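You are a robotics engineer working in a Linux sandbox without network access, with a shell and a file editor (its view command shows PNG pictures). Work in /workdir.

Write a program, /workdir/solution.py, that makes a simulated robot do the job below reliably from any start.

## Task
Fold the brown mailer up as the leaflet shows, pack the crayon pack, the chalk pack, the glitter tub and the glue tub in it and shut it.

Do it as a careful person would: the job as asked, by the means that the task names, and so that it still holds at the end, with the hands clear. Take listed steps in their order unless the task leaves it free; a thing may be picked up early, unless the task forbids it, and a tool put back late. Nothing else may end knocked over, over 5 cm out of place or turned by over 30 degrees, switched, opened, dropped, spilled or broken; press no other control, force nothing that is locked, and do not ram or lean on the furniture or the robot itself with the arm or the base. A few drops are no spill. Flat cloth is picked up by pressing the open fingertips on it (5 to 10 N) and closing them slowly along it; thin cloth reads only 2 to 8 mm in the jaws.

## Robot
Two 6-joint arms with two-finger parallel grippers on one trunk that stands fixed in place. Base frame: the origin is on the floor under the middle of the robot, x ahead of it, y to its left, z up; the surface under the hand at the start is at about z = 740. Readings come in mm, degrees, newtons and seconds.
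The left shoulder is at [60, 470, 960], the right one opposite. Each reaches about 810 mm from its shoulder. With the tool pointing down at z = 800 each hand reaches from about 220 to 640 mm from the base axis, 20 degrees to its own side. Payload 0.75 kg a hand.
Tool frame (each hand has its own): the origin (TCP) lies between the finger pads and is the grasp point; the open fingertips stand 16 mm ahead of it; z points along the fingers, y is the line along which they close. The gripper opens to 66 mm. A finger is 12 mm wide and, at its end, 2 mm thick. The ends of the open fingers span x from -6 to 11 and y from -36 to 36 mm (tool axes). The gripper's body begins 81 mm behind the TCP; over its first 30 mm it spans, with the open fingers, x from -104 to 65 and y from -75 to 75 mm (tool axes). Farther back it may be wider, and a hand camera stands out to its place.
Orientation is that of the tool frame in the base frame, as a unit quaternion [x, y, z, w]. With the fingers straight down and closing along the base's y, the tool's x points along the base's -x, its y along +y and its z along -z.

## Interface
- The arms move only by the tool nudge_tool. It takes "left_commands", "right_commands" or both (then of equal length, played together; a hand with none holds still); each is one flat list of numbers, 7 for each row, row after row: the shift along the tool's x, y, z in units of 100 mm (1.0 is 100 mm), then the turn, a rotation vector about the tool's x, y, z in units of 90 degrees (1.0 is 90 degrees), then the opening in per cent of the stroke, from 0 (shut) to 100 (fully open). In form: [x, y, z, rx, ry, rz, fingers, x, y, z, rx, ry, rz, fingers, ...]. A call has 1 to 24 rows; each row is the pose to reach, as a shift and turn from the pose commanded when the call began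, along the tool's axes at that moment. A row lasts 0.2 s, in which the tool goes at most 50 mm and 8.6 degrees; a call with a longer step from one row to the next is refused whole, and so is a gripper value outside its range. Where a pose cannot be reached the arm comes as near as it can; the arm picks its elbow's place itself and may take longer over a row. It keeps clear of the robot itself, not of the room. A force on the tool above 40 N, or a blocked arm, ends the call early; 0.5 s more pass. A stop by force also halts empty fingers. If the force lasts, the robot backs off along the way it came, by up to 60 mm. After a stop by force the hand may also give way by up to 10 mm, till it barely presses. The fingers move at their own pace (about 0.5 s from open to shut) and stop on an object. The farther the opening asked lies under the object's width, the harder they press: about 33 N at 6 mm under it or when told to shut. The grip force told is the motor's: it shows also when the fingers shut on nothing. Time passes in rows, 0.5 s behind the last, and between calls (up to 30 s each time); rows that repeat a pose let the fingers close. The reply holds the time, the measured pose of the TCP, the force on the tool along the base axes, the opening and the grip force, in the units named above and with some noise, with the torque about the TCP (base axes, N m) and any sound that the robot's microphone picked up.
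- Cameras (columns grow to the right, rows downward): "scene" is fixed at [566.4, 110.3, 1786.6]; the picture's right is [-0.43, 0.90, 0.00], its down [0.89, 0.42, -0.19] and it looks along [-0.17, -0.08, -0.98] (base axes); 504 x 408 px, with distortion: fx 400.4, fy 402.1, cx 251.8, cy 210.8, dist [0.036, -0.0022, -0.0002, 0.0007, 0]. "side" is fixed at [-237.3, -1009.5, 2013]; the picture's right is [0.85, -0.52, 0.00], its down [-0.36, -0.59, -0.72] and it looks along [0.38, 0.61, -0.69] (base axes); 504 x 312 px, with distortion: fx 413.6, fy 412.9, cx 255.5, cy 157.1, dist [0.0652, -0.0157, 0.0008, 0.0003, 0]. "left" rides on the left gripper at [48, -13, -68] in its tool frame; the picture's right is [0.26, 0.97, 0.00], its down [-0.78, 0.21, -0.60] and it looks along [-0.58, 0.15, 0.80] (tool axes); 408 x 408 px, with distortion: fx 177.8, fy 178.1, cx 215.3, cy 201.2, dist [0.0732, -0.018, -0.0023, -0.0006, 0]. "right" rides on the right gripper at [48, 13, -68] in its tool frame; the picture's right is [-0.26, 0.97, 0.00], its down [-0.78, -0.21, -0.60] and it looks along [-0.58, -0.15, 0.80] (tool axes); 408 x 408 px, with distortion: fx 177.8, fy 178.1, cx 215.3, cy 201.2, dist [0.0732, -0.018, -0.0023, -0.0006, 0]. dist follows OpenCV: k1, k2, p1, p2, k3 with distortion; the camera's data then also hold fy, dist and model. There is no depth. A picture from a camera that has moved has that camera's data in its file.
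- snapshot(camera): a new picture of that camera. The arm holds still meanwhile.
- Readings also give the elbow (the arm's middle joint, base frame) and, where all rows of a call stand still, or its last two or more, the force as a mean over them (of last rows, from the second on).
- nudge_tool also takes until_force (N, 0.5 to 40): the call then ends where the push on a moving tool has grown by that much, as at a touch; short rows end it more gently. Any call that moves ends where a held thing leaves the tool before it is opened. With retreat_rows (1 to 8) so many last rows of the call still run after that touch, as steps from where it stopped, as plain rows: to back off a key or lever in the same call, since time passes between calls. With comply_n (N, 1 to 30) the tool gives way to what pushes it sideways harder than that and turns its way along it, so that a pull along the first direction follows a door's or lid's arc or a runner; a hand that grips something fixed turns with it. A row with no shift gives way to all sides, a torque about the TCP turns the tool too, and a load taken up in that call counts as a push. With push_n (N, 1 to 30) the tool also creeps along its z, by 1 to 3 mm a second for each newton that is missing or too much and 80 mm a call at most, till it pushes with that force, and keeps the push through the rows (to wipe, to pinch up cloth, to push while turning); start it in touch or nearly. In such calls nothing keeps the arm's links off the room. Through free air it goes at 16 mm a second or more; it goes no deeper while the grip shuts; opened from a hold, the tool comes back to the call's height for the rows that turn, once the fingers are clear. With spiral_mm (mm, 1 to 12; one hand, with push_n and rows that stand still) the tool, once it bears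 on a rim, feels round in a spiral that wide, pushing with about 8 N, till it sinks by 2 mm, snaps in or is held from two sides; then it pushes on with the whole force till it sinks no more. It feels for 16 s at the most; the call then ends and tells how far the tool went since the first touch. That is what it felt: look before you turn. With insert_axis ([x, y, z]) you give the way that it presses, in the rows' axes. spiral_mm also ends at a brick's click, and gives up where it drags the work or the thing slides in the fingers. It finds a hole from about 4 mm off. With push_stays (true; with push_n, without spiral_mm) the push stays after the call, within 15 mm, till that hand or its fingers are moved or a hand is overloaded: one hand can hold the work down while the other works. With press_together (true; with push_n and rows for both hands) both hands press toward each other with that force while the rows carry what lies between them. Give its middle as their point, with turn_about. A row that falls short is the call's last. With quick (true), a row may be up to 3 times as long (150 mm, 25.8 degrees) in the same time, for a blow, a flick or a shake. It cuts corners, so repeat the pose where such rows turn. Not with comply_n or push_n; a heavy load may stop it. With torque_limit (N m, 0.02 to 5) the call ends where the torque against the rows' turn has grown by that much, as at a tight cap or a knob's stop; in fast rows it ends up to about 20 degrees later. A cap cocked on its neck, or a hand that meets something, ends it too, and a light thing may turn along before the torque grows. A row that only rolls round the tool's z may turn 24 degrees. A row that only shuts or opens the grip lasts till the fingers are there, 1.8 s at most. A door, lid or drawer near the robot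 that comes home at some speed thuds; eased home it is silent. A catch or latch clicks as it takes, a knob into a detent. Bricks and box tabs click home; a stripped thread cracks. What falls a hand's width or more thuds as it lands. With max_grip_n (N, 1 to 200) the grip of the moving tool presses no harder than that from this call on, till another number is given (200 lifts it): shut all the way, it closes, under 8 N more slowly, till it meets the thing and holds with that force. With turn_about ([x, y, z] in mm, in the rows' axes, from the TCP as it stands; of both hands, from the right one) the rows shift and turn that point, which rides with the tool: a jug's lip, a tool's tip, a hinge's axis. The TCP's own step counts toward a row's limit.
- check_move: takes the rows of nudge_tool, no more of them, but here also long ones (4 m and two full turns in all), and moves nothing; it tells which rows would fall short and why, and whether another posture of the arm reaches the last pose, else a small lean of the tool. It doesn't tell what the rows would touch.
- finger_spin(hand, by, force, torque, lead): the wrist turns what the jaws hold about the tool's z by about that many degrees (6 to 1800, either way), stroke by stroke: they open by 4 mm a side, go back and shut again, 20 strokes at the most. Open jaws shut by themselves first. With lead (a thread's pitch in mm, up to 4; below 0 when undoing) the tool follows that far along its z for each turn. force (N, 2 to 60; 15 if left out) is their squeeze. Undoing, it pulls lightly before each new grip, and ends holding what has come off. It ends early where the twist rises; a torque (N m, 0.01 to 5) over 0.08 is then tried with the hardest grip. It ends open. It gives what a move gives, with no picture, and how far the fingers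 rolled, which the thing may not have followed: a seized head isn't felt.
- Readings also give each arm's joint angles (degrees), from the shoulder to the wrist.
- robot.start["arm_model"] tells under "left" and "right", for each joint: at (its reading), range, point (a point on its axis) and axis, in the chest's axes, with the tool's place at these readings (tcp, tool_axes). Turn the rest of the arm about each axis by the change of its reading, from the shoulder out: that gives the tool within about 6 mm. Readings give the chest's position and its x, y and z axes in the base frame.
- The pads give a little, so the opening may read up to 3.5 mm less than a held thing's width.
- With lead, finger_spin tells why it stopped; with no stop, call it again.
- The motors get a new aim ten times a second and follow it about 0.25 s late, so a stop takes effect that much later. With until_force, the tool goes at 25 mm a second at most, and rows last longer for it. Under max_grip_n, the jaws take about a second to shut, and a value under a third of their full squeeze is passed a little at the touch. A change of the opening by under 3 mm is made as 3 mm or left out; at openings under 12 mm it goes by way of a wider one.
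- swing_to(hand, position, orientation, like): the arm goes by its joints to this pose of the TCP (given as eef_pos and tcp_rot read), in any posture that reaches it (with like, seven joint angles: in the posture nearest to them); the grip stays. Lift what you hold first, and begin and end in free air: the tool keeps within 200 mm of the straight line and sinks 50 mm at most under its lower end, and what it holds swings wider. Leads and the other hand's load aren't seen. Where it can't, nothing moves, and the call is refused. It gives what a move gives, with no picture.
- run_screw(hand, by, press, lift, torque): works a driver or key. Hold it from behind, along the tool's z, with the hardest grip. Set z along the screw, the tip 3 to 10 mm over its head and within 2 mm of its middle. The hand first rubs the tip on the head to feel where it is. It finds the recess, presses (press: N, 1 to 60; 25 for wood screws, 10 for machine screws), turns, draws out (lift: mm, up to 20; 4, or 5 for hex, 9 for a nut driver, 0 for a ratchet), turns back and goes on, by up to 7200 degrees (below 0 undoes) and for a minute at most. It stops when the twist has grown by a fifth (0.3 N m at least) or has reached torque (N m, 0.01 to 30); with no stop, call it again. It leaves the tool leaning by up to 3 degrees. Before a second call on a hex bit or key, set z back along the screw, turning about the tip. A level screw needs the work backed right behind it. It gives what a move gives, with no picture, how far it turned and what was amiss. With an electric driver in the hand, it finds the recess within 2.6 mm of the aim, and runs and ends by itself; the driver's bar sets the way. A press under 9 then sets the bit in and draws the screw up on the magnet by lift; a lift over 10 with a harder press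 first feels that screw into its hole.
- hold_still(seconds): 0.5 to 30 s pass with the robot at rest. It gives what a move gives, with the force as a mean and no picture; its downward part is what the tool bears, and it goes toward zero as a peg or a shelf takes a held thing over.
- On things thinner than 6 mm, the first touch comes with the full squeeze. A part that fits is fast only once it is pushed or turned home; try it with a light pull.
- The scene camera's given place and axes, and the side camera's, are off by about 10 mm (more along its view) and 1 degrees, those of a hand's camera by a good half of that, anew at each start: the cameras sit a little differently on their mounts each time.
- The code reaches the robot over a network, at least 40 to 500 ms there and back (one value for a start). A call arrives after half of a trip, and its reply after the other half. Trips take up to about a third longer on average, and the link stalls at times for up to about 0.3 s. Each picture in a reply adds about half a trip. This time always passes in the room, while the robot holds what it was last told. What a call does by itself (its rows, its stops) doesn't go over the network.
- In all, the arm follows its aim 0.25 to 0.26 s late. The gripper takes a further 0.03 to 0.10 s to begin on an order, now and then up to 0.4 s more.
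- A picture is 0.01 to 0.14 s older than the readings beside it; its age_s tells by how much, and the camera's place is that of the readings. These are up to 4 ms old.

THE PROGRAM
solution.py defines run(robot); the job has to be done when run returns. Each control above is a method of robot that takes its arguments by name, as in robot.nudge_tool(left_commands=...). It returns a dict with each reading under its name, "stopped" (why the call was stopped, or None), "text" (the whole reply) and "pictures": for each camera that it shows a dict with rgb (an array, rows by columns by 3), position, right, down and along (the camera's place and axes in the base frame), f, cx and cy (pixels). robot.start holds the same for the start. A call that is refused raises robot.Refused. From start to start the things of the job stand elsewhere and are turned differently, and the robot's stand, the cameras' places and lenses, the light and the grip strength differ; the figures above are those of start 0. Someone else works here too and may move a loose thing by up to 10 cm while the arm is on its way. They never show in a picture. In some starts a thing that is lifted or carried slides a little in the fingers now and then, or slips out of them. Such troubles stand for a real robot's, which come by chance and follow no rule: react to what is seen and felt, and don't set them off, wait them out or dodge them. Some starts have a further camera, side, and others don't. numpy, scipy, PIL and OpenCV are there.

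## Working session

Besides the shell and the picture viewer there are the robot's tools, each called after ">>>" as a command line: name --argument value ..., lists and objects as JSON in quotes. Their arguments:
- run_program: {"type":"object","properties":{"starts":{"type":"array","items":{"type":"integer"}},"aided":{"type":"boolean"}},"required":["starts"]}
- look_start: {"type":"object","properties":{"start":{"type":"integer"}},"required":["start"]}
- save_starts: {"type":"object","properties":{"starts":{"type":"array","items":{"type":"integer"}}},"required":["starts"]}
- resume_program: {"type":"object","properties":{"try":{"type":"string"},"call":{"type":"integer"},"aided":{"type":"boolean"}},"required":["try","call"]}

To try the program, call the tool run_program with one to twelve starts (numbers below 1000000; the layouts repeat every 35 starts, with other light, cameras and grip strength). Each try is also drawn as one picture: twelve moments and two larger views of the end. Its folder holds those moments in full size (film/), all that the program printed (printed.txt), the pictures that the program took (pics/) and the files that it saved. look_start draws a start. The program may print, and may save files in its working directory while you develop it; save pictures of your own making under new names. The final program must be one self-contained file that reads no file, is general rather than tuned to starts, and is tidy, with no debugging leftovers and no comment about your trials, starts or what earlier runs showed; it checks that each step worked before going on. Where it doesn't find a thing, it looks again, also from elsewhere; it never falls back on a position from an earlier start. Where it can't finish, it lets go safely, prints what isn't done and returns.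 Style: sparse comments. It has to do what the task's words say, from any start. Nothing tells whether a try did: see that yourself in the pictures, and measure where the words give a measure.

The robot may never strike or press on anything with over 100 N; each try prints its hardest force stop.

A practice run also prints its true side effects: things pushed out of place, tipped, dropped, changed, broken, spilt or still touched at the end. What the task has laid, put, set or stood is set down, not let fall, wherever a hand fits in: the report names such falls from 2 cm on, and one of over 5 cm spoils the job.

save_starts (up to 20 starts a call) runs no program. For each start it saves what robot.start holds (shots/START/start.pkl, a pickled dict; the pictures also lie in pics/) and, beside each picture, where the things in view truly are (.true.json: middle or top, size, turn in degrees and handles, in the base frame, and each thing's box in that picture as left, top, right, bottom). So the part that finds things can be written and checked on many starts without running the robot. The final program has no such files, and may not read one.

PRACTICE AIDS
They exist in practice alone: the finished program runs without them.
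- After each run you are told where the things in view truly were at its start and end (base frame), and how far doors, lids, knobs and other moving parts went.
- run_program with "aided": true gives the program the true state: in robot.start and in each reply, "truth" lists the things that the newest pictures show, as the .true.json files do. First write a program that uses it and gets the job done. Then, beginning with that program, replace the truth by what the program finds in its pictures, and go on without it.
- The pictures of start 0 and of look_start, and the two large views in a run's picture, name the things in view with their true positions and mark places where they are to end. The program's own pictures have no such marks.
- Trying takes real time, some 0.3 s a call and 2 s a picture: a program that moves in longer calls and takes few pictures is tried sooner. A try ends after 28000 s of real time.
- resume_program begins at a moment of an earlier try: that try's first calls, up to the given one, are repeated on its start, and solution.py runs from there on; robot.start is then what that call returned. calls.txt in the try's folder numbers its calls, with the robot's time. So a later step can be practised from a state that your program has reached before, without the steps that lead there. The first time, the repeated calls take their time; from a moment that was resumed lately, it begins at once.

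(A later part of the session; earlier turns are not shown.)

```bash
cd /workdir; ls; wc -l src/*.py; cat exp.py; cat mk.sh; cat src/core.py
```

```text
ck.py
dq.py
dry.py
ed.py
exp.py
geo.py
lay.py
lay2.py
lib0.py
mk.sh
mont.py
mv.py
old
ov.py
pics
rect.py
runs
shots
solution.py
src
start0
t.py
t1.py
t2.py
tg.py
tmp
ts.py
view.py
  352 src/core.py
  176 src/dev.py
   69 src/goods.py
   78 src/main.py
  188 src/pack.py
  558 src/prim.py
  464 src/see.py
  144 src/task.py
 2029 total
TRIES, LAST, ORACLE = 3, None, True
#!/bin/bash
# mk.sh [exp.py] : dev build;  mk.sh final : tidy build
cd /workdir; P="src/core.py src/see.py src/goods.py src/task.py src/prim.py $(ls src/pack.py 2>/dev/null) src/main.py"
if [ "$1" = final ]; then cat $P > solution.py; else cat $P src/dev.py ${1:-exp.py} > solution.py; fi
python3 -c "import ast;ast.parse(open('/workdir/solution.py').read())"
"""Fold a roll-end mailer, pack four things from the tray into it and shut it.

Lengths are in mm and angles in degrees. The mailer's frame has u to its right,
v from its front wall toward the lid and w up.
"""
import re
from functools import partial
from itertools import product, takewhile

import cv2
import numpy as np
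from scipy.ndimage import map_coordinates
from scipy.spatial.transform import Rotation

TABLE = 740.0
OPEN = 66.0
UP = np.array([0.0, 0.0, 1.0])
DOWN = np.diag([-1.0, 1.0, -1.0])
UPPER_ARM, FOREARM, HAND = 305.9, 300.0, 199.7
JOINT_LOW = np.array([-170, -100, 8, -170, 6, -171])
JOINT_HIGH = np.array([170, 68.5, 174, 170, 124, 171])
FRICTION_LAG = np.array([0.1, 0.62, 0.4, 0.1, 0.1, 0.1])
JOINT_STIFFNESS = np.array([69, 265, 260, 60, 115, 60.0])
NO_LOAD = np.zeros(3)


def block(*spans):
    steps = [np.linspace(a, b, int((b - a) / 24) + 2) for a, b in spans]
    return np.stack(np.meshgrid(*steps), -1).reshape(-1, 3)


BODY = np.vstack([block((-28, 28), (-75, 75), (-110, -78)), block((28, 68), (-25, 25), (-95, -68)),
                  block((-125, -28), (-22, 22), (-150, -97)), block((-35, 35), (-30, 30), (-230, -110))])
FINGER = np.array([(x, y, 16 - h) for h in range(0, 75, 12) for x in (-0.7 - 0.365 * h, 9.3 + 0.2 * h)
                   for y in (0.1 * h, np.interp(h, (0, 36, 56, 76), (2.3, 18, 25, 28)))])


class Failed(Exception):
    pass


# ---------------------------------------------------------------- geometry

def unit(v):
    v = np.asarray(v, float)
    return v / np.linalg.norm(v)


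def sin(a):
    return np.sin(np.radians(a))


def cos(a):
    return np.cos(np.radians(a))


def heading(v):
    return np.degrees(np.arctan2(v[1], v[0]))


def wrap(a, period=360):
    return (a + period / 2) % period - period / 2


def spin(vector):
    return cv2.Rodrigues(np.radians(np.asarray(vector, float)))[0]


def rot(axis, angle):
    return spin(unit(axis) * angle)


def turn_between(a, b):
    return Rotation.from_matrix(b @ a.T).as_rotvec(degrees=True)


def tool_axes(along, closing):
    z = unit(along)
    x = unit(np.cross(closing, z))
    return np.column_stack([x, np.cross(z, x), z])


def fingertip(side=0, width=0.0):
    """The end of one finger's pad (side +-1), or the point between both, in the tool frame."""
    return np.array([4.3, side * width / 2, 16.0])


def hand_points(poses, width):
    finger = FINGER + [0, width / 2, 0]
    points = np.vstack([BODY, finger, finger * [1, -1, 1]])
    return np.vstack([p + points @ axes.T for p, axes, *_ in poses])


def put(local, point, axes):
    """The tool pose that brings a point of the tool frame to a point of the room."""
    return np.asarray(point, float) - axes @ local, axes


def backed(pose, distance):
    return (pose[0] - distance * pose[1][:, 2], *pose[1:])


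# ---------------------------------------------------------------- arms

class Arm:
    """One arm. Poses are true ones: the calibration and the joints' lag are allowed for here."""

    def __init__(self, name, reply):
        self.name = name
        self.sign = -1 if name == "left" else 1
        self.shoulder = np.array([60.0, -470.0 * self.sign, 960.0])
        self.cal = np.zeros(12)
        self.mount = np.zeros(6)
        self.lag = np.column_stack([FRICTION_LAG, np.zeros(6)])
        self.lag_cov = np.array([np.diag([0.25 * b, 0.3]) ** 2 for b in FRICTION_LAG])
        self.drag = np.zeros(6)
        self.opening = OPEN
        self.read(reply)
        self.restart()

    def read(self, reply):
        get = lambda key: np.array(reply[f"{self.name}_{key}"], float)
        self.q = get("joint angles")[[0, 1, 3, 4, 5, 6]]
        self.reading = get("eef_pos"), Rotation.from_quat(get("tcp_rot")).as_matrix()
        self.force = get("wrist_force")
        self.width = float(get("grip_width"))
        self.squeeze = float(get("grip_force"))

    def restart(self):
        self.sent, self.aim, self.load, self.adrift = self.reading, self.pose, NO_LOAD, True
        self.drag[:] = 0
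        self.lag[:, 1] = 0
        self.lag_cov[:, 1, 1] += 0.25

    @property
    def pose(self):
        return self.correct(self.q, *self.reading, self.cal)

    def tip(self, side=0):
        p, axes = self.pose
        return p + axes @ fingertip(side, self.width)

    def forward(self, q):
        out = np.array([cos(q[0]), self.sign * sin(q[0]), 0])
        upper = out * sin(q[1] + 11.3) + UP * cos(q[1] + 11.3)
        fore = out * sin(q[1] + q[2]) + UP * cos(q[1] + q[2])
        pitch = spin(self.sign * fore * q[3]) @ [-out[1], out[0], 0]
        z = spin(pitch * q[4]) @ fore
        y = spin(self.sign * z * q[5]) @ pitch
        return self.shoulder + UPPER_ARM * upper + FOREARM * fore + HAND * z, tool_axes(z, y)

    def inverse(self, p, axes):
        z = axes[:, 2]
        d = p - HAND * z - self.shoulder
        span = np.linalg.norm(d)
        if not 60 < span < 603:
            return None
        corner = lambda a, b: np.degrees(np.arccos((a * a + span * span - b * b) / (2 * a * span)))
        swept = lambda a, b, about: np.degrees(np.arctan2(np.cross(a, b) @ about, a @ b))
        out = unit([d[0], d[1], 0])
        slope = np.degrees(np.arccos(d[2] / span))
        upper, lower = slope - corner(UPPER_ARM, FOREARM) - 11.3, slope + corner(FOREARM, UPPER_ARM)
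        fore = out * sin(lower) + UP * cos(lower)
        pitch = unit(np.cross(fore, z))
        return np.array([self.sign * heading(d), upper, lower - upper,
                         swept(np.cross(UP, out), pitch, self.sign * fore), swept(fore, z, pitch),
                         swept(pitch, axes[:, 1], self.sign * z)])

    def correct(self, q, p, axes, cal):
        """Where a frame on the hand truly is, given where the motors read it."""
        (p0, a0), (p1, a1), base = self.forward(q), self.forward(q + cal[:6]), spin(cal[9:])
        change = a1 @ a0.T
        return self.shoulder + cal[6:9] + base @ (p1 + change @ (p - p0) - self.shoulder), base @ change @ axes

    def solve(self, p, axes, margin=0):
        base = spin(-self.cal[9:])
        q = self.inverse(self.shoulder + base @ (p - self.shoulder - self.cal[6:9]), base @ axes)
        if q is None:
            return None
        q -= self.cal[:6]
        return q if np.all((q > JOINT_LOW + margin) & (q < JOINT_HIGH - margin)) else None

    def room(self, poses):
        """How far the worst pose of a way is from a joint's limit or the robot's plate; below 0 it won't do."""
        worst, q = np.inf, None
        for p, axes, *_ in poses:
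            last, q = q, self.solve(p, axes)
            if q is None or last is not None and np.abs(q - last).max() > 150:
                return -1
            body = p + BODY @ axes.T
            plate = np.maximum(body[:, 0] - 186, body[:, 2] - 842).min()
            worst = min(worst, (q - JOINT_LOW).min(), (JOINT_HIGH - q).min(), plate)
        return worst

    def behind(self, pose, distance):
        """The pose backed off along the hand, as far as the arm gets."""
        return next((backed(pose, d) for d in range(distance, 0, -5) if self.room([backed(pose, d)]) > 0), pose)

    def loaded(self, p, axes, load, margin=-1.5):
        """The joints' aim that holds a pose while the fingertips push with a force."""
        q = self.solve(p, axes, margin)
        if q is None or not load.any():
            return q
        tips = np.array([a + b @ fingertip() for a, b in map(self.forward, q + np.vstack([np.zeros(6), 0.01 * np.eye(6)]))])
        levers = (tips[1:] - tips[0]) / 1000 / np.radians(0.01)
        return q + np.degrees(levers @ load / JOINT_STIFFNESS)

    def commands(self, rows):
        """The poses to command, each led by the joints' friction lag, so that the hand follows the rows."""
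        last, drag, out = self.loaded(*self.aim, self.load, -5), self.drag, []
        for p, axes, opening, load in rows:
            q = self.loaded(p, axes, load)
            if q is None:
                raise Failed(f"the {self.name} hand cannot reach {np.round(p)}")
            if last is not None:
                drag = np.clip(drag + (q - last) / 0.15, -1, 1)
            last = q
            out.append((*self.forward(q + self.lag[:, 0] * drag - self.lag[:, 1]), opening, drag))
        return out

    def learn_lag(self, travel):
        sent, reached = self.inverse(*self.sent), self.inverse(*self.reading)
        if sent is None or reached is None or np.abs(reached - sent).max() > 3:
            return
        for j, error in enumerate(reached - sent):
            cov, h = self.lag_cov[j], np.array([-self.drag[j], 1.0])
            cov[1, 1] += (0.05 + min(0.3, 0.0015 * travel)) ** 2
            gain = cov @ h / (h @ cov @ h + 0.1 ** 2)
            self.lag[j] += gain * (error - h @ self.lag[j])
            cov -= np.outer(gain, h @ cov)

    def polar(self, p, axes):
        d = p - HAND * axes[:, 2] - self.shoulder
        local = rot(UP, -heading(d)) @ axes
        across = np.cross(-UP, local[:, 2])
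        size = max(np.linalg.norm(across), 1e-9)
        lean = across / size * np.degrees(np.arctan2(size, -local[2, 2]))
        twist = heading((spin(-lean) @ local @ DOWN)[:, 0])
        return np.array([heading(d), np.hypot(d[0], d[1]), p[2], lean[0], lean[1], twist])

    def unpolar(self, c):
        axes = rot(UP, c[0]) @ spin([c[3], c[4], 0]) @ rot(UP, c[5]) @ DOWN
        rise, radius = c[2] - HAND * axes[2, 2] - self.shoulder[2], c[1]
        while True:
            p = self.shoulder + rot(UP, c[0]) @ [radius, 0, rise] + HAND * axes[:, 2]
            if radius < c[1] - 60 or self.solve(p, axes) is not None:
                return p, axes
            radius -= 3

    def route(self, goal, height=0, opening=None, start=None):
        """Waypoints up to a height, round the shoulder and down to the goal."""
        start, end = self.polar(*(start or self.aim)), self.polar(*goal[:2])
        above = [np.r_[c[:2], max(c[2], height), c[3:]] for c in (start, end)]
        way = []
        for a, b in ((start, above[0]), above, (above[1], end)):
            shift = np.linalg.norm(self.unpolar(b)[0] - self.unpolar(a)[0])
            swing = abs(b[0] + b[5] - a[0] - a[5]) + np.linalg.norm(b[3:5] - a[3:5])
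            n = int(np.ceil(max(shift / 36, swing / 7) - 0.01))
            way += [(*self.unpolar(a + (b - a) * i / n), opening, NO_LOAD) for i in range(1, n + 1)]
        return way[:-1] + [(*goal[:2], opening, NO_LOAD)]


def subdivide(start, way, step, turn):
    """Rows along waypoints (position, axes[, opening[, load]]); what is left out or None stays as it was."""
    p, axes, opening, load = start
    rows = []
    for waypoint in way:
        p1, axes1, opening1, load1 = (*waypoint, None, None)[:4]
        opening, load1 = opening if opening1 is None else opening1, load if load1 is None else load1
        swing = turn_between(axes, axes1)
        n = max(1, int(np.ceil(max(np.linalg.norm(p1 - p) / step, np.linalg.norm(swing) / turn,
                                   np.linalg.norm(load1 - load) / 5))))
        rows += [(p + (p1 - p) * t, spin(swing * t) @ axes, opening, load + (load1 - load) * t)
                 for t in np.arange(1, n + 1) / n]
        p, axes, load = p1, axes1, load1
    return rows


class Rig:
    def __init__(self, robot):
        self.robot = robot
        self.left, self.right = Arm("left", robot.start), Arm("right", robot.start)
        self.arms = self.left, self.right
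        self.clicks = 0

    def nudge(self, arm, order, **options):
        p0, axes0 = arm.sent
        rows = [float(x) for p, axes, opening, *_ in order
                for x in (*axes0.T @ (p - p0) / 100, *axes0.T @ turn_between(axes0, axes) / 90, 100 * opening / OPEN)]
        reply = self.robot.nudge_tool(**{f"{arm.name}_commands": rows}, **options)
        for each in self.arms:
            each.read(reply)
        self.clicks += reply["text"].count("click")
        return reply

    def anchor(self, arm):
        """Nudges count from the last command, which a stop changes: make it a known pose again."""
        (p, axes), q = arm.sent, arm.q
        if arm.adrift:
            arm.read(self.robot.swing_to(hand=arm.name, position=p.tolist(), like=[*q[:2], 0.0, *q[2:]],
                                         orientation=Rotation.from_matrix(axes).as_quat().tolist()))
            arm.adrift = False

    def move(self, arm, way, step=42, turn=8, hold=1, free=False, **options):
        """Play waypoints; free says that the hand touches nothing at the end."""
        rows, origin = subdivide((*arm.aim, arm.opening, arm.load), way, step, turn), arm.aim[0]
        rows += rows[-1:] * hold
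        while rows:
            order = self.within_limits(arm, rows)
            order = order[:int(np.ceil(len(order) / np.ceil(len(order) / 24)))]
            reply = self.nudge(arm, order, **options)
            slip = re.search(r"row (\d+).*left the tool", reply["stopped"] or "")
            *arm.sent, arm.opening, arm.drag, done = order[int(slip[1]) - 1 if slip else -1]
            if done:
                *arm.aim, _, arm.load = rows[done - 1]
            rows = rows[done:]
            for each in self.arms if reply["stopped"] else ():
                each.adrift = True
                if slip or each is not arm:
                    self.anchor(each)
            if not slip and (reply["stopped"] or "approached as far as" in reply["text"]):
                arm.restart()
                raise Failed(f"the {arm.name} hand was stopped")
        if free:
            arm.learn_lag(np.linalg.norm(arm.aim[0] - origin))

    @staticmethod
    def within_limits(arm, rows):
        """Commands in steps that a row can take, each with the number of rows that are done by then."""
        last, out = (*arm.sent, arm.opening, NO_LOAD), []
        for done, (p, axes, opening, drag) in enumerate(arm.commands(rows)):
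            pieces = subdivide(last, [(p, axes, opening)], 49, 8.5)
            out += [(*piece[:3], drag, done + (piece is pieces[-1])) for piece in pieces]
            last = p, axes, opening, NO_LOAD
        return out

    def travel(self, arm, goal, height=0, opening=None):
        self.move(arm, arm.route(goal, height, opening), hold=2, free=True)

    def arrive(self, arm, way, tolerance=0.8, step=14):
        """Move through free air and correct what the hand ends off by."""
        self.move(arm, way, step, hold=2, free=True)
        for _ in range(3):
            if np.linalg.norm(arm.pose[0] - way[-1][0]) > tolerance:
                arm.aim = arm.pose
                self.move(arm, way[-1:], hold=2, free=True)

    def grip(self, arm, opening, rows=3, force=200):
        self.move(arm, [(*arm.aim, opening)], hold=rows, max_grip_n=force)

    def let_go(self, arm, back, opening):
        self.move(arm, [(*arm.aim, opening, NO_LOAD)] * 3 + [arm.behind(arm.aim, back)], step=25, hold=0, max_grip_n=200)
```

```bash
cd /workdir; cat src/task.py; cat src/main.py; cat src/dev.py
```

```text
# ---------------------------------------------------------------- looking and travelling

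CLEAR = 1010.0


class Job(Rig):
    def __init__(self, robot):
        super().__init__(robot)
        self.box = self.tray = self.held = None
        self.scene_mount, self.white = np.zeros(6), {}
        self.goods, self.doubts = {}, {}

    def view(self, arm=None):
        camera = arm.name if arm else "scene"
        view = View(self.robot.snapshot(camera=camera)["pictures"][camera], arm, self.white.get(camera))
        view.pose = view.placed(arm.mount, arm.cal) if arm else view.placed(self.scene_mount)
        return view

    def see(self, arm=None):
        """Find the mailer anew, and the angles of the creases that are in doubt. Returns the nearest view."""
        views = [self.view(each) for each in ([arm, None] if arm else [None])]
        for view in views:
            for points in [thing.corners(1.25) for thing in self.goods.values()] + self.box.label(view.pose[0]):
                view.leave_out(points)
        start = self.box.moved(dz=TABLE - self.box.z)
        loose = {name: (max(start.angles[name] - 35, -60 * (name == "lid")), start.angles[name] + 35)
                 for name in ("front", "back", "lid", ("outer", 1), ("outer", -1)) if start.angles[name] not in (0, 90)} | self.doubts
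        fit = lambda m, hinges: match_edges(views, match_shape(views, m, hinges), hinges)
        agreement = lambda m: np.mean([view.agreement(m) for view in views])
        box = fit(start, self.doubts)
        if agreement(box) < 0.965:
            box = max(box, fit(start, loose), key=lambda m: agreement(m) + 0.015 * (m is box))
        if agreement(box) < 0.92:
            box = max(box, fit(search_place(views[-1], start), self.doubts), key=agreement)
        if agreement(box) < 0.75:
            raise Failed("the mailer does not look as it should")
        self.box, self.doubts = box, {} if arm else self.doubts
        return views[0]

    def expect(self, angles):
        self.box = self.box.bent(angles)

    def park(self, arm, height=0):
        self.travel(arm, (np.array([250, -600.0 * arm.sign, CLEAR]), DOWN), height, OPEN)

    def aside(self, arm):
        self.go(arm, (np.array([370, self.box.y - 300 * arm.sign, TABLE + 200]), rot(UP, 25 * arm.sign) @ DOWN))

    def go(self, arm, pose):
        """Travel by the lowest way that keeps clear of the mailer; the hand may back off along itself at each end."""
        opening, pose = (*pose, arm.opening)[2], pose[:2]
        start, best = arm.aim, (-np.inf, None)
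        for height, out, into in sorted(product((0, TABLE + 110, TABLE + 190, CLEAR), (0, 70), (0, 70)),
                                        key=lambda c: max(c[0] - TABLE, 0) + c[1] + c[2]):
            between = [backed(start, out)] + arm.route(backed(pose, into), height, start=backed(start, out))
            way = between + [pose][:into]
            if arm.room(way[1:]) >= 0:
                gap = self.box.distance(hand_points(between, max(opening, arm.opening)))
                best = max(best, (gap, way), key=lambda option: option[0])
            if best[0] >= 16:
                break
        if best[0] < 5:
            raise Failed(f"the {arm.name} hand finds no free way")
        self.move(arm, [(*w[:2], opening, NO_LOAD) for w in best[1]], hold=2, free=True)
        self.anchor(arm)

    def merit(self, arm, parts, shape={}):
        """How well a way keeps off the joints' limits, and in its first two parts the hand's body off the mailer."""
        rows = lambda parts: subdivide((*parts[0][0][:2], 0, NO_LOAD), sum(parts, []), 30, 7)
        room = arm.room(rows(parts))
        body = np.vstack([p + BODY @ axes.T for p, axes, *_ in rows(parts[:2])])
        return room - 100 if room < 0 else min(15, room, self.box.bent(shape).distance(body) - 6)

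    def begin(self, arm, way, *choices, shape={}):
        """Take the choices with the most room (the last one small), go to the way's start, look, and lay it out anew."""
        before = self.box
        options = list(product(*choices))
        if len(options) > 1:
            options = [max(options, key=lambda o: self.merit(arm, way(before, *o), shape) - abs(o[-1]) / 10)]
        self.go(arm, way(before, *options[0])[0][0])
        self.see(arm)
        if self.box.apart(before) > 14:
            raise Failed("the mailer has moved")
        return way(self.box, *options[0])

    def kept_clear(self, m):
        """The mailer, moved off the robot's stand and the tray if it would touch them."""
        points = np.vstack(m.rings())
        dx, low = max(0, 126 - points[:, 0].min()), points[points[:, 2] < TABLE + 25]
        return m.moved(dx, next((dy for dy in range(0, 200, 3) if self.tray.distance(low + [dx, dy, 0]) > 7), 0))

    def places_to(self, x, y, yaw, start=None):
        b = start or self.box
        n = int(max(abs(yaw - b.yaw) / 8, np.hypot(x - b.x, y - b.y) / 30)) + 2
        return [self.kept_clear(b.moved((x - b.x) * t, (y - b.y) * t, (yaw - b.yaw) * t)) for t in np.arange(1, n + 1) / n]

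    def survey_poses(self, arm, blank):
        """Hand poses of many orientations, each where its camera shows the most of the blank."""
        start = View(self.robot.start["pictures"][arm.name])
        p, axes = Arm(arm.name, self.robot.start).reading
        eye, look = axes.T @ (start.given[0] - p), axes.T @ start.given[1]
        edges = blank(0, 0) + SAMPLES[:, 1:3] @ blank.axes.T[:2]
        poses = []
        for twist, outward, sideways, height in ((0, 5, 0, 170), (-55, 30, 20, 110), (-105, 15, -10, 120),
                                                 (0, 40, -15, 90), (55, 10, -25, 110), (105, 30, 10, 120)):
            best = 0, None
            for x, y in product(range(290, 521, 38), np.arange(-300, 201, 50) + blank.y):
                p = np.array([x, y, TABLE + height])
                axes = rot(UP, heading(p - arm.shoulder)) @ spin([sideways, -outward, 0]) @ rot(UP, twist) @ DOWN
                if arm.solve(p, axes, 8) is None or (p - 120 * axes[:, 2])[0] < 250:
                    continue
                pose = p + axes @ eye, axes @ look
                seen = start.holds(start.project(edges, pose), 40) & ((edges - pose[0]) @ pose[1][:, 2] > 0)
                best = max(best, (seen @ (1 / np.linalg.norm(edges - pose[0], axis=1)), (p, axes)), key=lambda b: b[0])
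            poses += [best[1]] * bool(best[0])
        return poses

    def survey(self):
        """Find the flat mailer and the tray, and measure the arms' and cameras' errors on the mailer."""
        self.box = None
        for arm in self.arms:
            self.anchor(arm)
            self.park(arm, CLEAR)
        scene = self.view()
        blank, score = match_blank(scene, np.arange(-270, 90, 4), (350, 150), 400)
        if score < 0.5:
            raise Failed("the flat mailer is not to be seen")
        views = {arm: [] for arm in self.arms}
        for arm in self.arms:
            for pose in self.survey_poses(arm, blank):
                self.travel(arm, pose, TABLE + 120)
                views[arm].append(self.view(arm))
            self.park(arm)
        self.scene_mount, blank = calibrate(self.arms, scene, [v for pair in zip(*views.values()) for v in pair], blank)
        self.white = {arm.name: tuple(np.median([view.white for view in views[arm]], 0)) for arm in self.arms}
        self.white["scene"] = scene.white
        for arm in self.arms:
            arm.aim = arm.pose
        self.box, self.tray = blank, find_tray(self.view())
        self.see()
        if self.box.apart(blank) > 5:
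            raise Failed("the mailer has moved")


# ---------------------------------------------------------------- the whole job

def held_at(station, hold, step, *arguments):
    """A step that needs the mailer at a station, held by the right hand."""
    def whole(job):
        bring(job, station)
        hold(job)
        step(job, *arguments)
    return whole


def pin_left(job):
    pin(job, -1)


STEPS = (
    ("finding the mailer", Job.survey),
    ("the front wall", fold_front),
    ("raising the tuck flap", lift_tuck),
    ("the back wall", fold_back),
    ("raising the right inner wall", held_at(RIGHT_OUT, pin_left, prise, ("inner", 1), 11, 42, -10)),
    ("the right front ear", held_at(RIGHT_OUT, pin_left, push_ear, ("front ear", 1))),
    ("the right back ear", held_at(RIGHT_OUT, pin_left, push_ear, ("back ear", 1))),
    ("the right outer wall", held_at(RIGHT_OUT, pin_left, raise_side, 1, 0)),
    ("rolling the right wall", held_at(RIGHT_OUT, prop, roll_side, 1, 6)),
    ("pressing home the right wall", held_at(RIGHT_OUT, prop, press_side, 1)),
    ("the right wing", held_at(RIGHT_OUT, prop, fold_wing, 1, 120, (45,))),
    ("leaning the lid back", held_at(LEFT_OUT, saddle, lean_lid)),
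    ("the left front ear", held_at(LEFT_OUT, saddle, squeeze, ("front ear", -1), -105.5, (-32, -40), 27)),
    ("the left back ear", held_at(LEFT_OUT, saddle, squeeze, ("back ear", -1), 106.5, (20, 26, 32), 27)),
    ("the left outer wall", held_at(LEFT_OUT, saddle, raise_side, -1, -22)),
    ("rolling the left wall", held_at(LEFT_OUT, saddle, roll_side, -1, 2)),
    ("pressing home the left wall", held_at(LEFT_OUT, saddle, press_side, -1)),
    ("the tuck flap", held_at(LEFT_OUT, saddle, swivel, "tuck", -64, (-70,), 40, 134)),
    ("the left wing", held_at(LEFT_OUT, saddle, fold_wing, -1, 112, (30, 38, 45))),
    *((f"packing the {name}", partial(pack, name=name)) for name in GOODS),
    ("shutting the lid", shut),
)


def withdraw(job):
    """Ease both hands off whatever they touch and take them out of the way."""
    for arm in job.arms:
        for back in (70, 35, 0):
            try:
                if arm is job.right and job.held:
                    lift_off(job)
                else:
                    job.let_go(arm, back, min(OPEN, arm.width + 14))
                job.park(arm, CLEAR)
                job.anchor(arm)
                break
            except Failed:
                continue


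def attempt(job, name, step):
    for again in range(4):
        try:
            if again and job.tray:
                job.see()
            step(job)
            return True
        except (Failed, job.robot.Refused) as problem:
            print(f"{name}: {problem}")
            withdraw(job)
    return False


def run(robot):
    job = Job(robot)
    for index, (name, step) in enumerate(STEPS):
        if not attempt(job, name, step):
            print("Not done:", ", ".join(name for name, _ in STEPS[index:]))
            return
    withdraw(job)


# ================================================================ DEV
import pickle, glob, os, time, traceback, sys
np.set_printoptions(precision=1, suppress=True, linewidth=170)
SHORT = lambda k: ''.join(w[0] for w in k[13:].split())
FULL = {}
for _k in NAMES[1:]:
    _side, _n = ('', _k) if isinstance(_k, str) else ('right ' if _k[1] > 0 else 'left ', _k[0])
    FULL[_k] = 'brown mailer ' + _side + {'front': 'front wall', 'back': 'back wall', 'tuck': 'tuck flap', 'outer': 'outer wall', 'top': 'wall top', 'inner': 'inner wall', 'wing': 'lid wing'}.get(_n, _n)


def note(*a):
    with open('log.txt', 'a') as f: print(*a, file=f)


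def caller(skip=('see', 'begin', 'move', 'grip', 'arrive', 'go', 'logged_see', 'logged_move', 'caller', 'need', 'let_go', 'bear_on', 'logged_need')):
    f = sys._getframe(1)
    while f.f_code.co_name in skip: f = f.f_back
    return f.f_code.co_name


class Spy:
    def __init__(s, robot):
        s.robot, s.start, s.Refused, s.n, s.last = robot, robot.start, robot.Refused, 0, robot.start
        s.truth = {t['name']: t for t in robot.start.get('truth', [])}
        s.fresh = set(s.truth)

    def __getattr__(s, name):
        def call(**kw):
            r = getattr(s.robot, name)(**kw)
            s.n += 1
            if 'left_eef_pos' in r: s.last = r
            if name == 'snapshot':
                s.truth.update({t['name']: t for t in r.get('truth', [])}); s.fresh |= {t['name'] for t in r.get('truth', [])}
            else: s.fresh = set()
            if r.get('stopped'): note('  STOP', s.n, r['stopped'][:110])
            for line in r['text'].split('\n'):
                if not line.startswith(('clock', 'left_', 'right_', 'chest', 'left joints', 'right joints', 'taken', 'stopped in', 'stops so far', 'every row')):
                    note('  TXT', s.n, line[:200])
            return r
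        return call


def freeze(x):
    if isinstance(x, (Mailer, Thing)): return ('@' + type(x).__name__, dict(vars(x)))
    if isinstance(x, dict): return {k: freeze(v) for k, v in x.items()}
    return x


def thaw(x):
    if isinstance(x, tuple) and len(x) == 2 and isinstance(x[0], str) and x[0][0] == '@':
        o = object.__new__(globals()[x[0][1:]]); vars(o).update(x[1]); return o
    if isinstance(x, tuple) and len(x) and isinstance(x[0], str) and x[0] == 'Mailer': return Mailer(*x[1:])
    if isinstance(x, dict): return {k: thaw(v) for k, v in x.items()}
    return x


def ckpt(job, tag):
    spy = job.robot
    job.nudge(job.left, [(*job.left.sent, job.left.opening)])
    st = dict(job={k: freeze(v) for k, v in vars(job).items() if k not in ('robot', 'left', 'right', 'arms')},
              arms=[dict(vars(a)) for a in job.arms], n=spy.n, tag=tag, truth=spy.truth)
    pickle.dump(st, open('ck_%09.2f_%d.pkl' % (spy.last['clock'], sum(spy.last['left_eef_pos'])), 'wb'))
    note('CKPT', tag, '| call', spy.n, 't %.0f' % spy.last['clock'], 'real %.0f' % (time.time() - T0))


def restore(robot):
    spy = Spy(robot)
    job = Job(spy)
    if robot.start['clock'] < 1: return job, None
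    near = lambda f: abs(float(os.path.basename(f).split('_')[1]) - robot.start['clock'])
    sts = [pickle.load(open(f, 'rb')) for f in sorted(glob.glob('/workdir/runs/*/ck_*.pkl'))[::-1] if near(f) < 3]
    gap = lambda st: sum(np.abs(d['reading'][0] - a.reading[0]).sum() for d, a in zip(st['arms'], job.arms))
    st = min(sts, key=gap)
    note('resumed', st['tag'], 'gap %.1f' % gap(st))
    vars(job).update({k: thaw(v) for k, v in st['job'].items()})
    for a, d in zip(job.arms, st['arms']):
        vars(a).update(d); a.read(robot.start)
        if not a.load.any(): a.adrift = True
    spy.n = st['n']; spy.truth = {**st['truth'], **spy.truth}
    return job, st['tag']


def state(job, worked=()):
    spy, m = job.robot, job.box
    if 'brown mailer' not in spy.fresh: return '(%.0f %.0f %.0f) ' % (m.x, m.y, m.yaw) + ' '.join('%s=%.0f' % (SHORT(FULL[k]), m.angles[k]) for k in worked)
    t = spy.truth['brown mailer']
    s = '(%.0f %.0f %.0f%s) d %.0f %.0f %.1f z%.1f ' % (*t['centre'][:2], t['yaw'], ' t%d' % t['tilt'] if t['tilt'] else '', m.x - t['centre'][0], m.y - t['centre'][1], wrap(m.yaw - t['yaw']), m.z - TABLE)
    last = vars(spy).setdefault('shown', {})
    for k, f in FULL.items():
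        if f in spy.fresh:
            now = spy.truth[f]['now']; err = m.angles[k] - now
            if k in worked or abs(now - last.get(k, (0, 0))[0]) > 2.5 or abs(err - last.get(k, (0, 0))[1]) > 5:
                s += '%s=%.0f%s ' % (SHORT(f), now, '%+.0f' % err if abs(err) > 2.5 else ''); last[k] = now, err
    return s


def truth(job, *cams, tag=''):
    for c in cams or ('scene',): job.view(getattr(job, c, None))
    note(job.robot.n, 'T', tag, state(job))


def show(job, arm, tag='', side=0):
    p, axes = arm.pose
    note(job.robot.n, tag, arm.name[0], 'tip', job.box.local(arm.tip(side)), 'err', (p - arm.aim[0]) @ job.box.axes, 'f', arm.force @ job.box.axes, 'w', arm.width)


ORACLE = False
LOG, MOVES, T0 = [], [], time.time()
_view, _see, _move = Job.view, Job.see, Rig.move


def logged_view(job, arm=None):
    view = _view(job, arm); spy = job.robot
    LOG.append(dict(n=spy.n, cam=arm.name if arm else 'scene', picture=view.picture, pose=view.pose, box=freeze(job.box), white=view.white,
                    truth={k: spy.truth[k] for k in spy.fresh}, arms=[(a.pose, a.width) for a in job.arms]))
    job.robot.__dict__.setdefault('views', []).append(view); del job.robot.views[:-2]
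    return view


def logged_see(job, arm=None, again=False):
    worked, before, spy = dict(job.doubts), job.box, job.robot
    try: return _see(job, arm)
    finally:
        LOG[-1].update(worked=worked, fit=freeze(job.box), paired=bool(arm))
        note(spy.n, caller(), state(job, worked), '|', ' '.join('%.2f' % v.agreement(job.box) for v in spy.views[-1 - bool(arm):]))
        if ORACLE and 'brown mailer' in spy.fresh and not again:
            t = spy.truth['brown mailer']; true = Mailer(*t['centre'][:2], job.box.yaw + wrap(t['yaw'] - job.box.yaw), job.box.angles)
            wrong = {k: spy.truth[f]['now'] + 0.01 for k, f in FULL.items() if f in spy.fresh and abs(spy.truth[f]['now'] - job.box.angles[k]) > 14}
            if wrong or true.apart(job.box) > 16:
                note('ORACLE', {SHORT(FULL[k]): '%.0f/%.0f' % (job.box.angles[k], a) for k, a in wrong.items()}, '%.0f' % true.apart(job.box))
                job.box = (before if true.apart(before) < 14 else true).bent({**job.box.angles, **wrong})
                return logged_see(job, arm, True)


def logged_move(job, arm, way, *a, **kw):
    try: _move(job, arm, way, *a, **kw)
    finally:
        MOVES.append(dict(n=job.robot.n, who=caller(), arm=arm.name, f=arm.force, aim=arm.aim, pose=arm.pose, load=arm.load, width=arm.width, opening=arm.opening, squeeze=arm.squeeze, box=freeze(job.box)))


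_find = find_good
def find_good(view, name, near, reach, *a):
    t = _find(view, name, near, reach, *a); T = [e for e in LOG[-3:] if e['picture'] is view.picture][-1]['truth'].get(name)
    note(' ', 'find', name[:5], view.arm.name[0] if view.arm else 's', t and '(%.0f %.0f %.0f)' % (t.x, t.y, t.yaw),
         T and (t and 'd %.0f %.0f %.0f %.0f' % (*(t.foot + UP * t.height / 2 - T['centre']), 0 if t.round else wrap(t.yaw - T['yaw'], 180)) or T['centre']), T and T['tilt'] or '')
    return t


Job.view, Job.see, Rig.move = logged_view, logged_see, logged_move


def run(robot):
    job, tag = restore(robot)
    names = [n for n, _ in STEPS]
    try:
        if 'experiment' in globals(): experiment(job, tag)
        for name, step in STEPS[names.index(tag) + 1 if tag in names else 0:]:
            for again in range(TRIES):
                try:
                    if again and job.tray: job.see()
                    step(job); break
                except (Failed, robot.Refused) as problem:
                    note('FAILED', job.robot.n, name, ':', problem, [f.name for f in traceback.extract_tb(sys.exc_info()[2])][1:])
                    if again + 1 < TRIES: withdraw(job)
                    if job.box: truth(job, 'left', 'scene')
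            else:
                print('gave up:', name); break
            ckpt(job, name)
            if name == LAST: break
        else:
            withdraw(job); print('all done')
    except Exception:
        print(traceback.format_exc()[-900:]); note(traceback.format_exc())
    pickle.dump(LOG, open('log.pkl', 'wb')); pickle.dump(MOVES, open('moves.pkl', 'wb'))
```

```bash
cd /workdir; sed -n 1,300p src/prim.py
```

```text
# ---------------------------------------------------------------- moving and holding the mailer

ASKEW, LID_FAR, RIGHT_OUT, LEFT_OUT = (295, 299, -17), (328, 240, -88), (385, 215, 85), (390, 200, -88)
FLIPS = 1, -1


class Section:
    """The upright plane across a crease. Angles rise from the table outside the crease and go on over it."""

    def __init__(self, box, u, v, out, flip=-1, lean=0):
        self.origin, self.out, self.flip, self.lean = box(u, v, HALF_THICK), box.axes @ [*out, 0], flip, lean

    def way(self, angle):
        return self.out * cos(angle) + UP * sin(angle)

    def at(self, *links):
        return self.origin + sum(length * self.way(angle) for length, angle in zip(links[::2], links[1::2]))

    def push(self, down, inward=0):
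        return -down * UP - inward * self.out

    def hand(self, point, angle, width=0, finger=0, load=NO_LOAD):
        """The hand pointing back along an angle, with its inner (+1) or outer (-1) fingertip at a point."""
        axes = tool_axes(-self.way(angle), self.way(angle + 90) * self.flip) @ spin([0, self.lean, 0])
        point = point + 4 * sin(abs(self.lean)) * self.way(angle)
        return (*put(fingertip(finger * self.flip, width), point, axes), width, load)


def need(condition, problem):
    if not condition:
        raise Failed(problem)


def camera_down(along, closing):
    axes = tool_axes(along, closing)
    return axes if axes[2, 0] < 0 else axes @ spin([0, 0, 180])


def pinch_card(job, arm):
    job.grip(arm, 0)
    need(arm.width > 1, "the fingers missed the card")


def carry(job, station):
    """Slide the flat blank toward a station, as far as the arm gets, with two fingertips set in its slots."""
    arm = job.left

    def at(m, w, side, lean, down=0, ahead=0):
        axes = camera_down(-UP * cos(lean) - m.u * sin(lean), m.v)
        return (*put(np.array([8.0, 0, 16.5]), m(95 * side + ahead * np.sign(lean), 0, w), axes), None, -down * UP)

    def reachable(m, hold):
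        x, y, yaw = station
        places, wide = [m], y - min(60, 2 * abs(yaw - m.yaw))
        for goal in ((x, wide, m.yaw), (x, wide, yaw), station):
            places += job.places_to(*goal, places[-1])
        return list(takewhile(lambda each: arm.room([at(each, w, *hold) for w in (0, 60)]) > 2, places))

    holds = lambda: 35 < arm.width < 41
    for ahead in (0, -2, 2, 0):
        hold = max(product((1, -1), (-20, 20)), key=lambda hold: len(reachable(job.box, hold)))
        job.begin(arm, lambda m: [[(*at(m, 60, *hold)[:2], OPEN)]])
        job.arrive(arm, [at(job.box, 8, *hold, 0, ahead - 1)])
        job.move(arm, [at(job.box, 0.5, *hold, 4, ahead - 1), at(job.box, 0.3, *hold, 4, ahead + 2.5)], step=3, hold=0)
        job.grip(arm, 20, rows=8, force=12)
        places = reachable(job.box, hold) if holds() else []
        if places:
            job.move(arm, [at(m, 1, *hold, 2) for m in places], step=20, turn=6, hold=2)
            job.box = places[-1]
        lost = places and not holds()
        job.grip(arm, 46, rows=2)
        job.move(arm, [(arm.aim[0] + 60 * UP, arm.aim[1], None, NO_LOAD)])
        if lost:
            job.park(arm)
            job.box = match_blank(job.view(), np.arange(-200, 90, 4), (350, 200), 400)[0].bent(job.box.angles)
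        if places:
            return
    raise Failed("the fingertips did not enter the slots")


def haul(job, station, lift):
    """Move the mailer by what the left hand holds of it."""
    arm, places = job.left, job.places_to(*station)
    p, axes = job.box.local(arm.aim[0]), job.box.axes.T @ arm.aim[1]
    way = [(m(*p) + lift * UP, m.axes @ axes, None, NO_LOAD) for m in [job.box] + places]
    job.move(arm, way + [(places[-1](*p), way[-1][1])], step=25, turn=7, hold=2)
    job.box = places[-1]


def take_front(job, u, angle, places=(), *choices):
    """Take the front wall by its faces and stand it at an angle."""
    def way(m, flip, lean):
        s, *onward = (Section(each, u, -61.5, (0, -1), flip, lean) for each in [m, *places])
        held = [each.hand(each.at(36, angle), angle + 1) for each in [s, *onward]]
        return [s.hand(s.at(r, m.angles["front"]), 85, 50) for r in (95, 38)], held[:1], held[1:]

    into, held, _ = job.begin(job.left, way, *choices)
    job.move(job.left, into, step=22, free=True)
    job.move(job.left, held, step=4, hold=3, max_grip_n=200)
    need(job.left.width > 1, "the fingers missed the front wall")


def bring(job, station):
    """Make sure that the mailer stands at a station."""
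    there = lambda: job.box.apart(job.kept_clear(Mailer(*station, job.box.angles))) < 22
    for _ in range(5):
        if there():
            return
        release(job)
        if job.box.angles["front"] < 55:
            carry(job, station)
        else:
            take_front(job, 0, 88, job.places_to(*station), FLIPS, (0, 15, -15, 30, -30))
            haul(job, station, 2)
            job.let_go(job.left, 60, 44)
        job.see(job.left)
    need(there(), "the mailer could not be moved into reach")


def lift_off(job):
    (p, axes), job.held = job.right.aim, None
    job.move(job.right, [(p, axes, None, NO_LOAD), (p + 15 * UP, axes), backed((p + 15 * UP, axes), 110)], step=30, hold=0)


def release(job):
    if job.held:
        lift_off(job)
        job.aside(job.right)


def bear_on(job, way, force, *choices):
    """The right hand comes in by a way and presses down at its end."""
    into, down = job.begin(job.right, way, *choices)
    job.held = "touch"
    job.arrive(job.right, into[1:], 1.5)
    job.move(job.right, down + [(*down[-1][:2], None, -force * UP)], step=3)


def pin(job, side):
    """Hold a flat side flap down."""
    def way(m, lean):
        axes = camera_down(-UP * cos(lean) - side * m.u * sin(lean), m.v)
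        at = lambda w: (*put(np.array([9.3, 0, 16]), m(side * 150, -6, w), axes), 60)
        return [backed(at(30), 25), at(9)], [at(2)]

    if job.held != "pin":
        release(job)
        bear_on(job, way, 14, (42, 46))
        job.held = "pin"


def prop(job):
    """Hold the left flap down with one finger while the other stands the back wall up by its flat ear."""
    def at(m, wall, w):
        along = -UP * cos(43) + m.u * sin(43)
        axes = rot(along, 16) @ camera_down(along, m.v)
        rear, depth = np.sign(axes[:, 1] @ m.v), np.arange(75)
        p = put(np.array([9.3, -rear * OPEN / 2, 16]), m(-137, 0, w), axes)[0]
        u, v, h = m.local(p + np.column_stack([-0.7 - 0.365 * depth, rear * (OPEN / 2 + 0.1 * depth), 16 - depth]) @ axes.T).T
        return p - m.v * (v - 63 - h / np.tan(np.radians(wall)))[(h < 60) & (abs(u) < 155)].min(), axes, OPEN

    def way(m):
        behind = at(m, m.angles["back"] - 9, 9)
        return [backed(behind, 80), behind, at(m, 91, 8)], [at(m, 91, 2)]

    if job.held != "prop":
        take_front(job, 20, 92, (), (-1,), (0,))
        job.move(job.left, [(*job.left.aim, 0, -8 * UP)], hold=0)
        # As the front wall stands up, its ear lays a loose outer wall flat.
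        loose = job.box.angles["outer", 1] < 70
        job.expect({"front": 92, **({("outer", 1): 0.1} if loose else {})})
        if job.held:
            job.let_go(job.right, 80, job.right.opening)
        bear_on(job, way, 18)
        job.held = "prop"
        job.let_go(job.left, 60, 44)
        job.expect({"back": 87, **({"front": 80, ("outer", 1): 11} if loose else {"front": 90})})


def saddle(job):
    """Lay the open fingers across the front right corner: one on the front wall's edge, one on the side wall."""
    def way(m, slope, swivel):
        c, s = cos(45 + swivel), sin(45 + swivel)
        axes = camera_down((m.v * s - m.u * c) * cos(slope) - UP * sin(slope), m.u * s + m.v * c)
        at = lambda w: (*put(np.array([12.3, 0, 1]), m(101 - 34 * s, -61.5 + 34 * c, w), axes), OPEN)
        return [at(105), at(70)], [at(64)]

    if job.held != "saddle":
        release(job)
        job.aside(job.left)
        bear_on(job, way, 16, (21, 27), (0, -10, 10))
        job.held = "saddle"


# ---------------------------------------------------------------- flaps that lie on the table

def flap_section(m, name, offset=0):
    _, (u, v), out, outline = PANELS[name]
    s = Section(m, u + offset * abs(out[1]), v + offset * abs(out[0]), out, 1 if name == "front" else -1)
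    return s, np.max((np.array(outline) - (u, v)) @ out)


def prise(job, name, grip, tilt, offset=0):
    """Press one fingertip down beyond a flap's crease, pinch its edge with the other and tilt the hand."""
    arm = job.left
    notch, gap = (11, 5) if name == "front" else (0, 2.5)
    inside = OPEN - gap + notch - flap_section(job.box, name)[1]

    def hand(m, d, w, tilt, width, down=0, inward=0):
        s = flap_section(m, name, offset)[0]
        return s.hand(s.at(-d, 0, w, 90), 88.1 + tilt, width, 1, s.push(down, inward))

    for attempt in range(4):
        if job.box.angles[name] >= 10:
            return
        job.begin(arm, lambda m: [[hand(m, inside, 70, 0, OPEN)]])
        if job.box.angles[name] >= 10:
            return
        m, force, job.doubts = job.box, min(28, 16 + grip + attempt), {name: (0, 35)}
        s = flap_section(m, name, offset)[0]
        job.arrive(arm, [hand(m, inside, 7, 0, OPEN)])
        job.move(arm, [hand(m, inside, 1.5, 0, OPEN), hand(m, inside, 1.5, 0, OPEN, 14, 2)], step=3, hold=2)
        down, narrow = 14 + force - arm.force[2], OPEN - gap - 10 - tilt / 8
        job.move(arm, [hand(m, inside, 1.5, 0, OPEN, down, 0.09 * force)], hold=0)
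        job.grip(arm, narrow, rows=6, force=grip + attempt)
        width, pivot = arm.width, (s.origin - arm.tip(s.flip)) @ s.out
        way = [hand(m, pivot, 1.5, t, width, down, 0.2 * force) for t in np.linspace(0, tilt, 8)]
        job.move(arm, [(p, axes, narrow, load) for p, axes, _, load in way], step=20, hold=0)
        width = min(OPEN, arm.width + 7)
        eased = hand(m, pivot, 1.5, tilt - 8, width)
        job.move(arm, [hand(m, pivot, 1.5, tilt - 8, width, down / 2), eased, backed(eased, 25), hand(m, pivot - 10, 75, 10, width)],
                 step=14, turn=7, max_grip_n=200)
        job.expect({name: 14})
        job.see(arm)
    need(job.box.angles[name] >= 10, "a flap could not be prised up")


def take_flap(job, name, offset=0):
    """Slide a finger under a raised flap and take it by its faces, at 40 degrees. Returns how far from the crease."""
    arm, angle = job.left, job.box.angles[name]
    length = flap_section(job.box, name)[1]
    depth = min(length * sin(angle) - 3.5, 17)
    r = length - 1.4 * depth - 2

    def way(m):
        s = flap_section(m, name, offset)[0]
        low = lambda d, w: s.hand(s.at(length * cos(angle) - d, 0, w, 90), 44, 30, -1)
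        if angle > 30:
            at = lambda r: s.hand(s.at(r, angle), max(angle, 44), 36)
            return [at(length + 45), at(length + 12)], [at(r)], [s.hand(s.at(r, 40), 44)]
        return ([backed(low(-14, 12), 35), low(-14, 12)], [low(-6, 0.5), low(depth, 0.5)],
                [s.hand(s.at(r, angle + 8), 44, 12), s.hand(s.at(r, 40), 44)])

    near, under, close = job.begin(arm, way)
    job.arrive(arm, near[1:])
    job.move(arm, under, step=6)
    job.move(arm, close, step=3, hold=3, max_grip_n=200)
    need(arm.width > 1, "the fingers missed a flap")
    return r


def swing(s, r, start, end, force):
    """Turn a held flap round its crease, pressing down so that the mailer stays on the table."""
    angles = np.linspace(start, end, int(abs(end - start) / 7) + 2)
    return [s.hand(s.at(r, a), a + 3, 0, 0, s.push(down, 0.28 * down))
            for a, down in zip(angles, force * np.interp(angles, (40, 65, 90), (0.2, 0.35, 1)))]


def fold_front(job):
    arm = job.left
    bring(job, ASKEW)
    prise(job, "front", 10, 40)
    bring(job, ASKEW)
    r = take_flap(job, "front", 45)
    s, job.doubts = flap_section(job.box, "front", 45)[0], {"front": (10, 90)}
    job.move(arm, swing(s, r, 42, 78, 7) + swing(s, r, 75, 42, 0), hold=0)
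    job.move(arm, [s.hand(s.at(d, 40), 44, width) for d, width in ((r, 18), (r, 18), (25, 18), (25, 0))], step=6, hold=3)
    again = swing(s, 25, 140, 140, 7) + swing(s, 25, 133, 100, 3) + swing(s, 25, 107, 140, 7)
    job.move(arm, swing(s, 25, 42, 140, 7) + 5 * again + again[-1:] * 3 + swing(s, 25, 133, 84, 0), hold=0)
    job.let_go(arm, 80, 36)
    job.expect({"front": 80})
    job.see(arm)
    need(job.box.angles["front"] > 70, "the front wall sprang back")


def lift_tuck(job):
    arm = job.left
    bring(job, ASKEW)
    prise(job, "tuck", 14, 46)
    r, job.doubts = take_flap(job, "tuck"), {"tuck": (10, 90)}
    job.move(arm, swing(flap_section(job.box, "tuck")[0], r, 42, 80, 3))
    job.expect({"tuck": 80})
    haul(job, LID_FAR, 5)
    s = flap_section(job.box, "tuck")[0]
    job.move(arm, swing(s, r, 84, 125, 5) + swing(s, r, 118, 80, 0), hold=0)
    job.let_go(arm, 60, 40)
    job.expect({"tuck": 62})
    job.see(arm)
```

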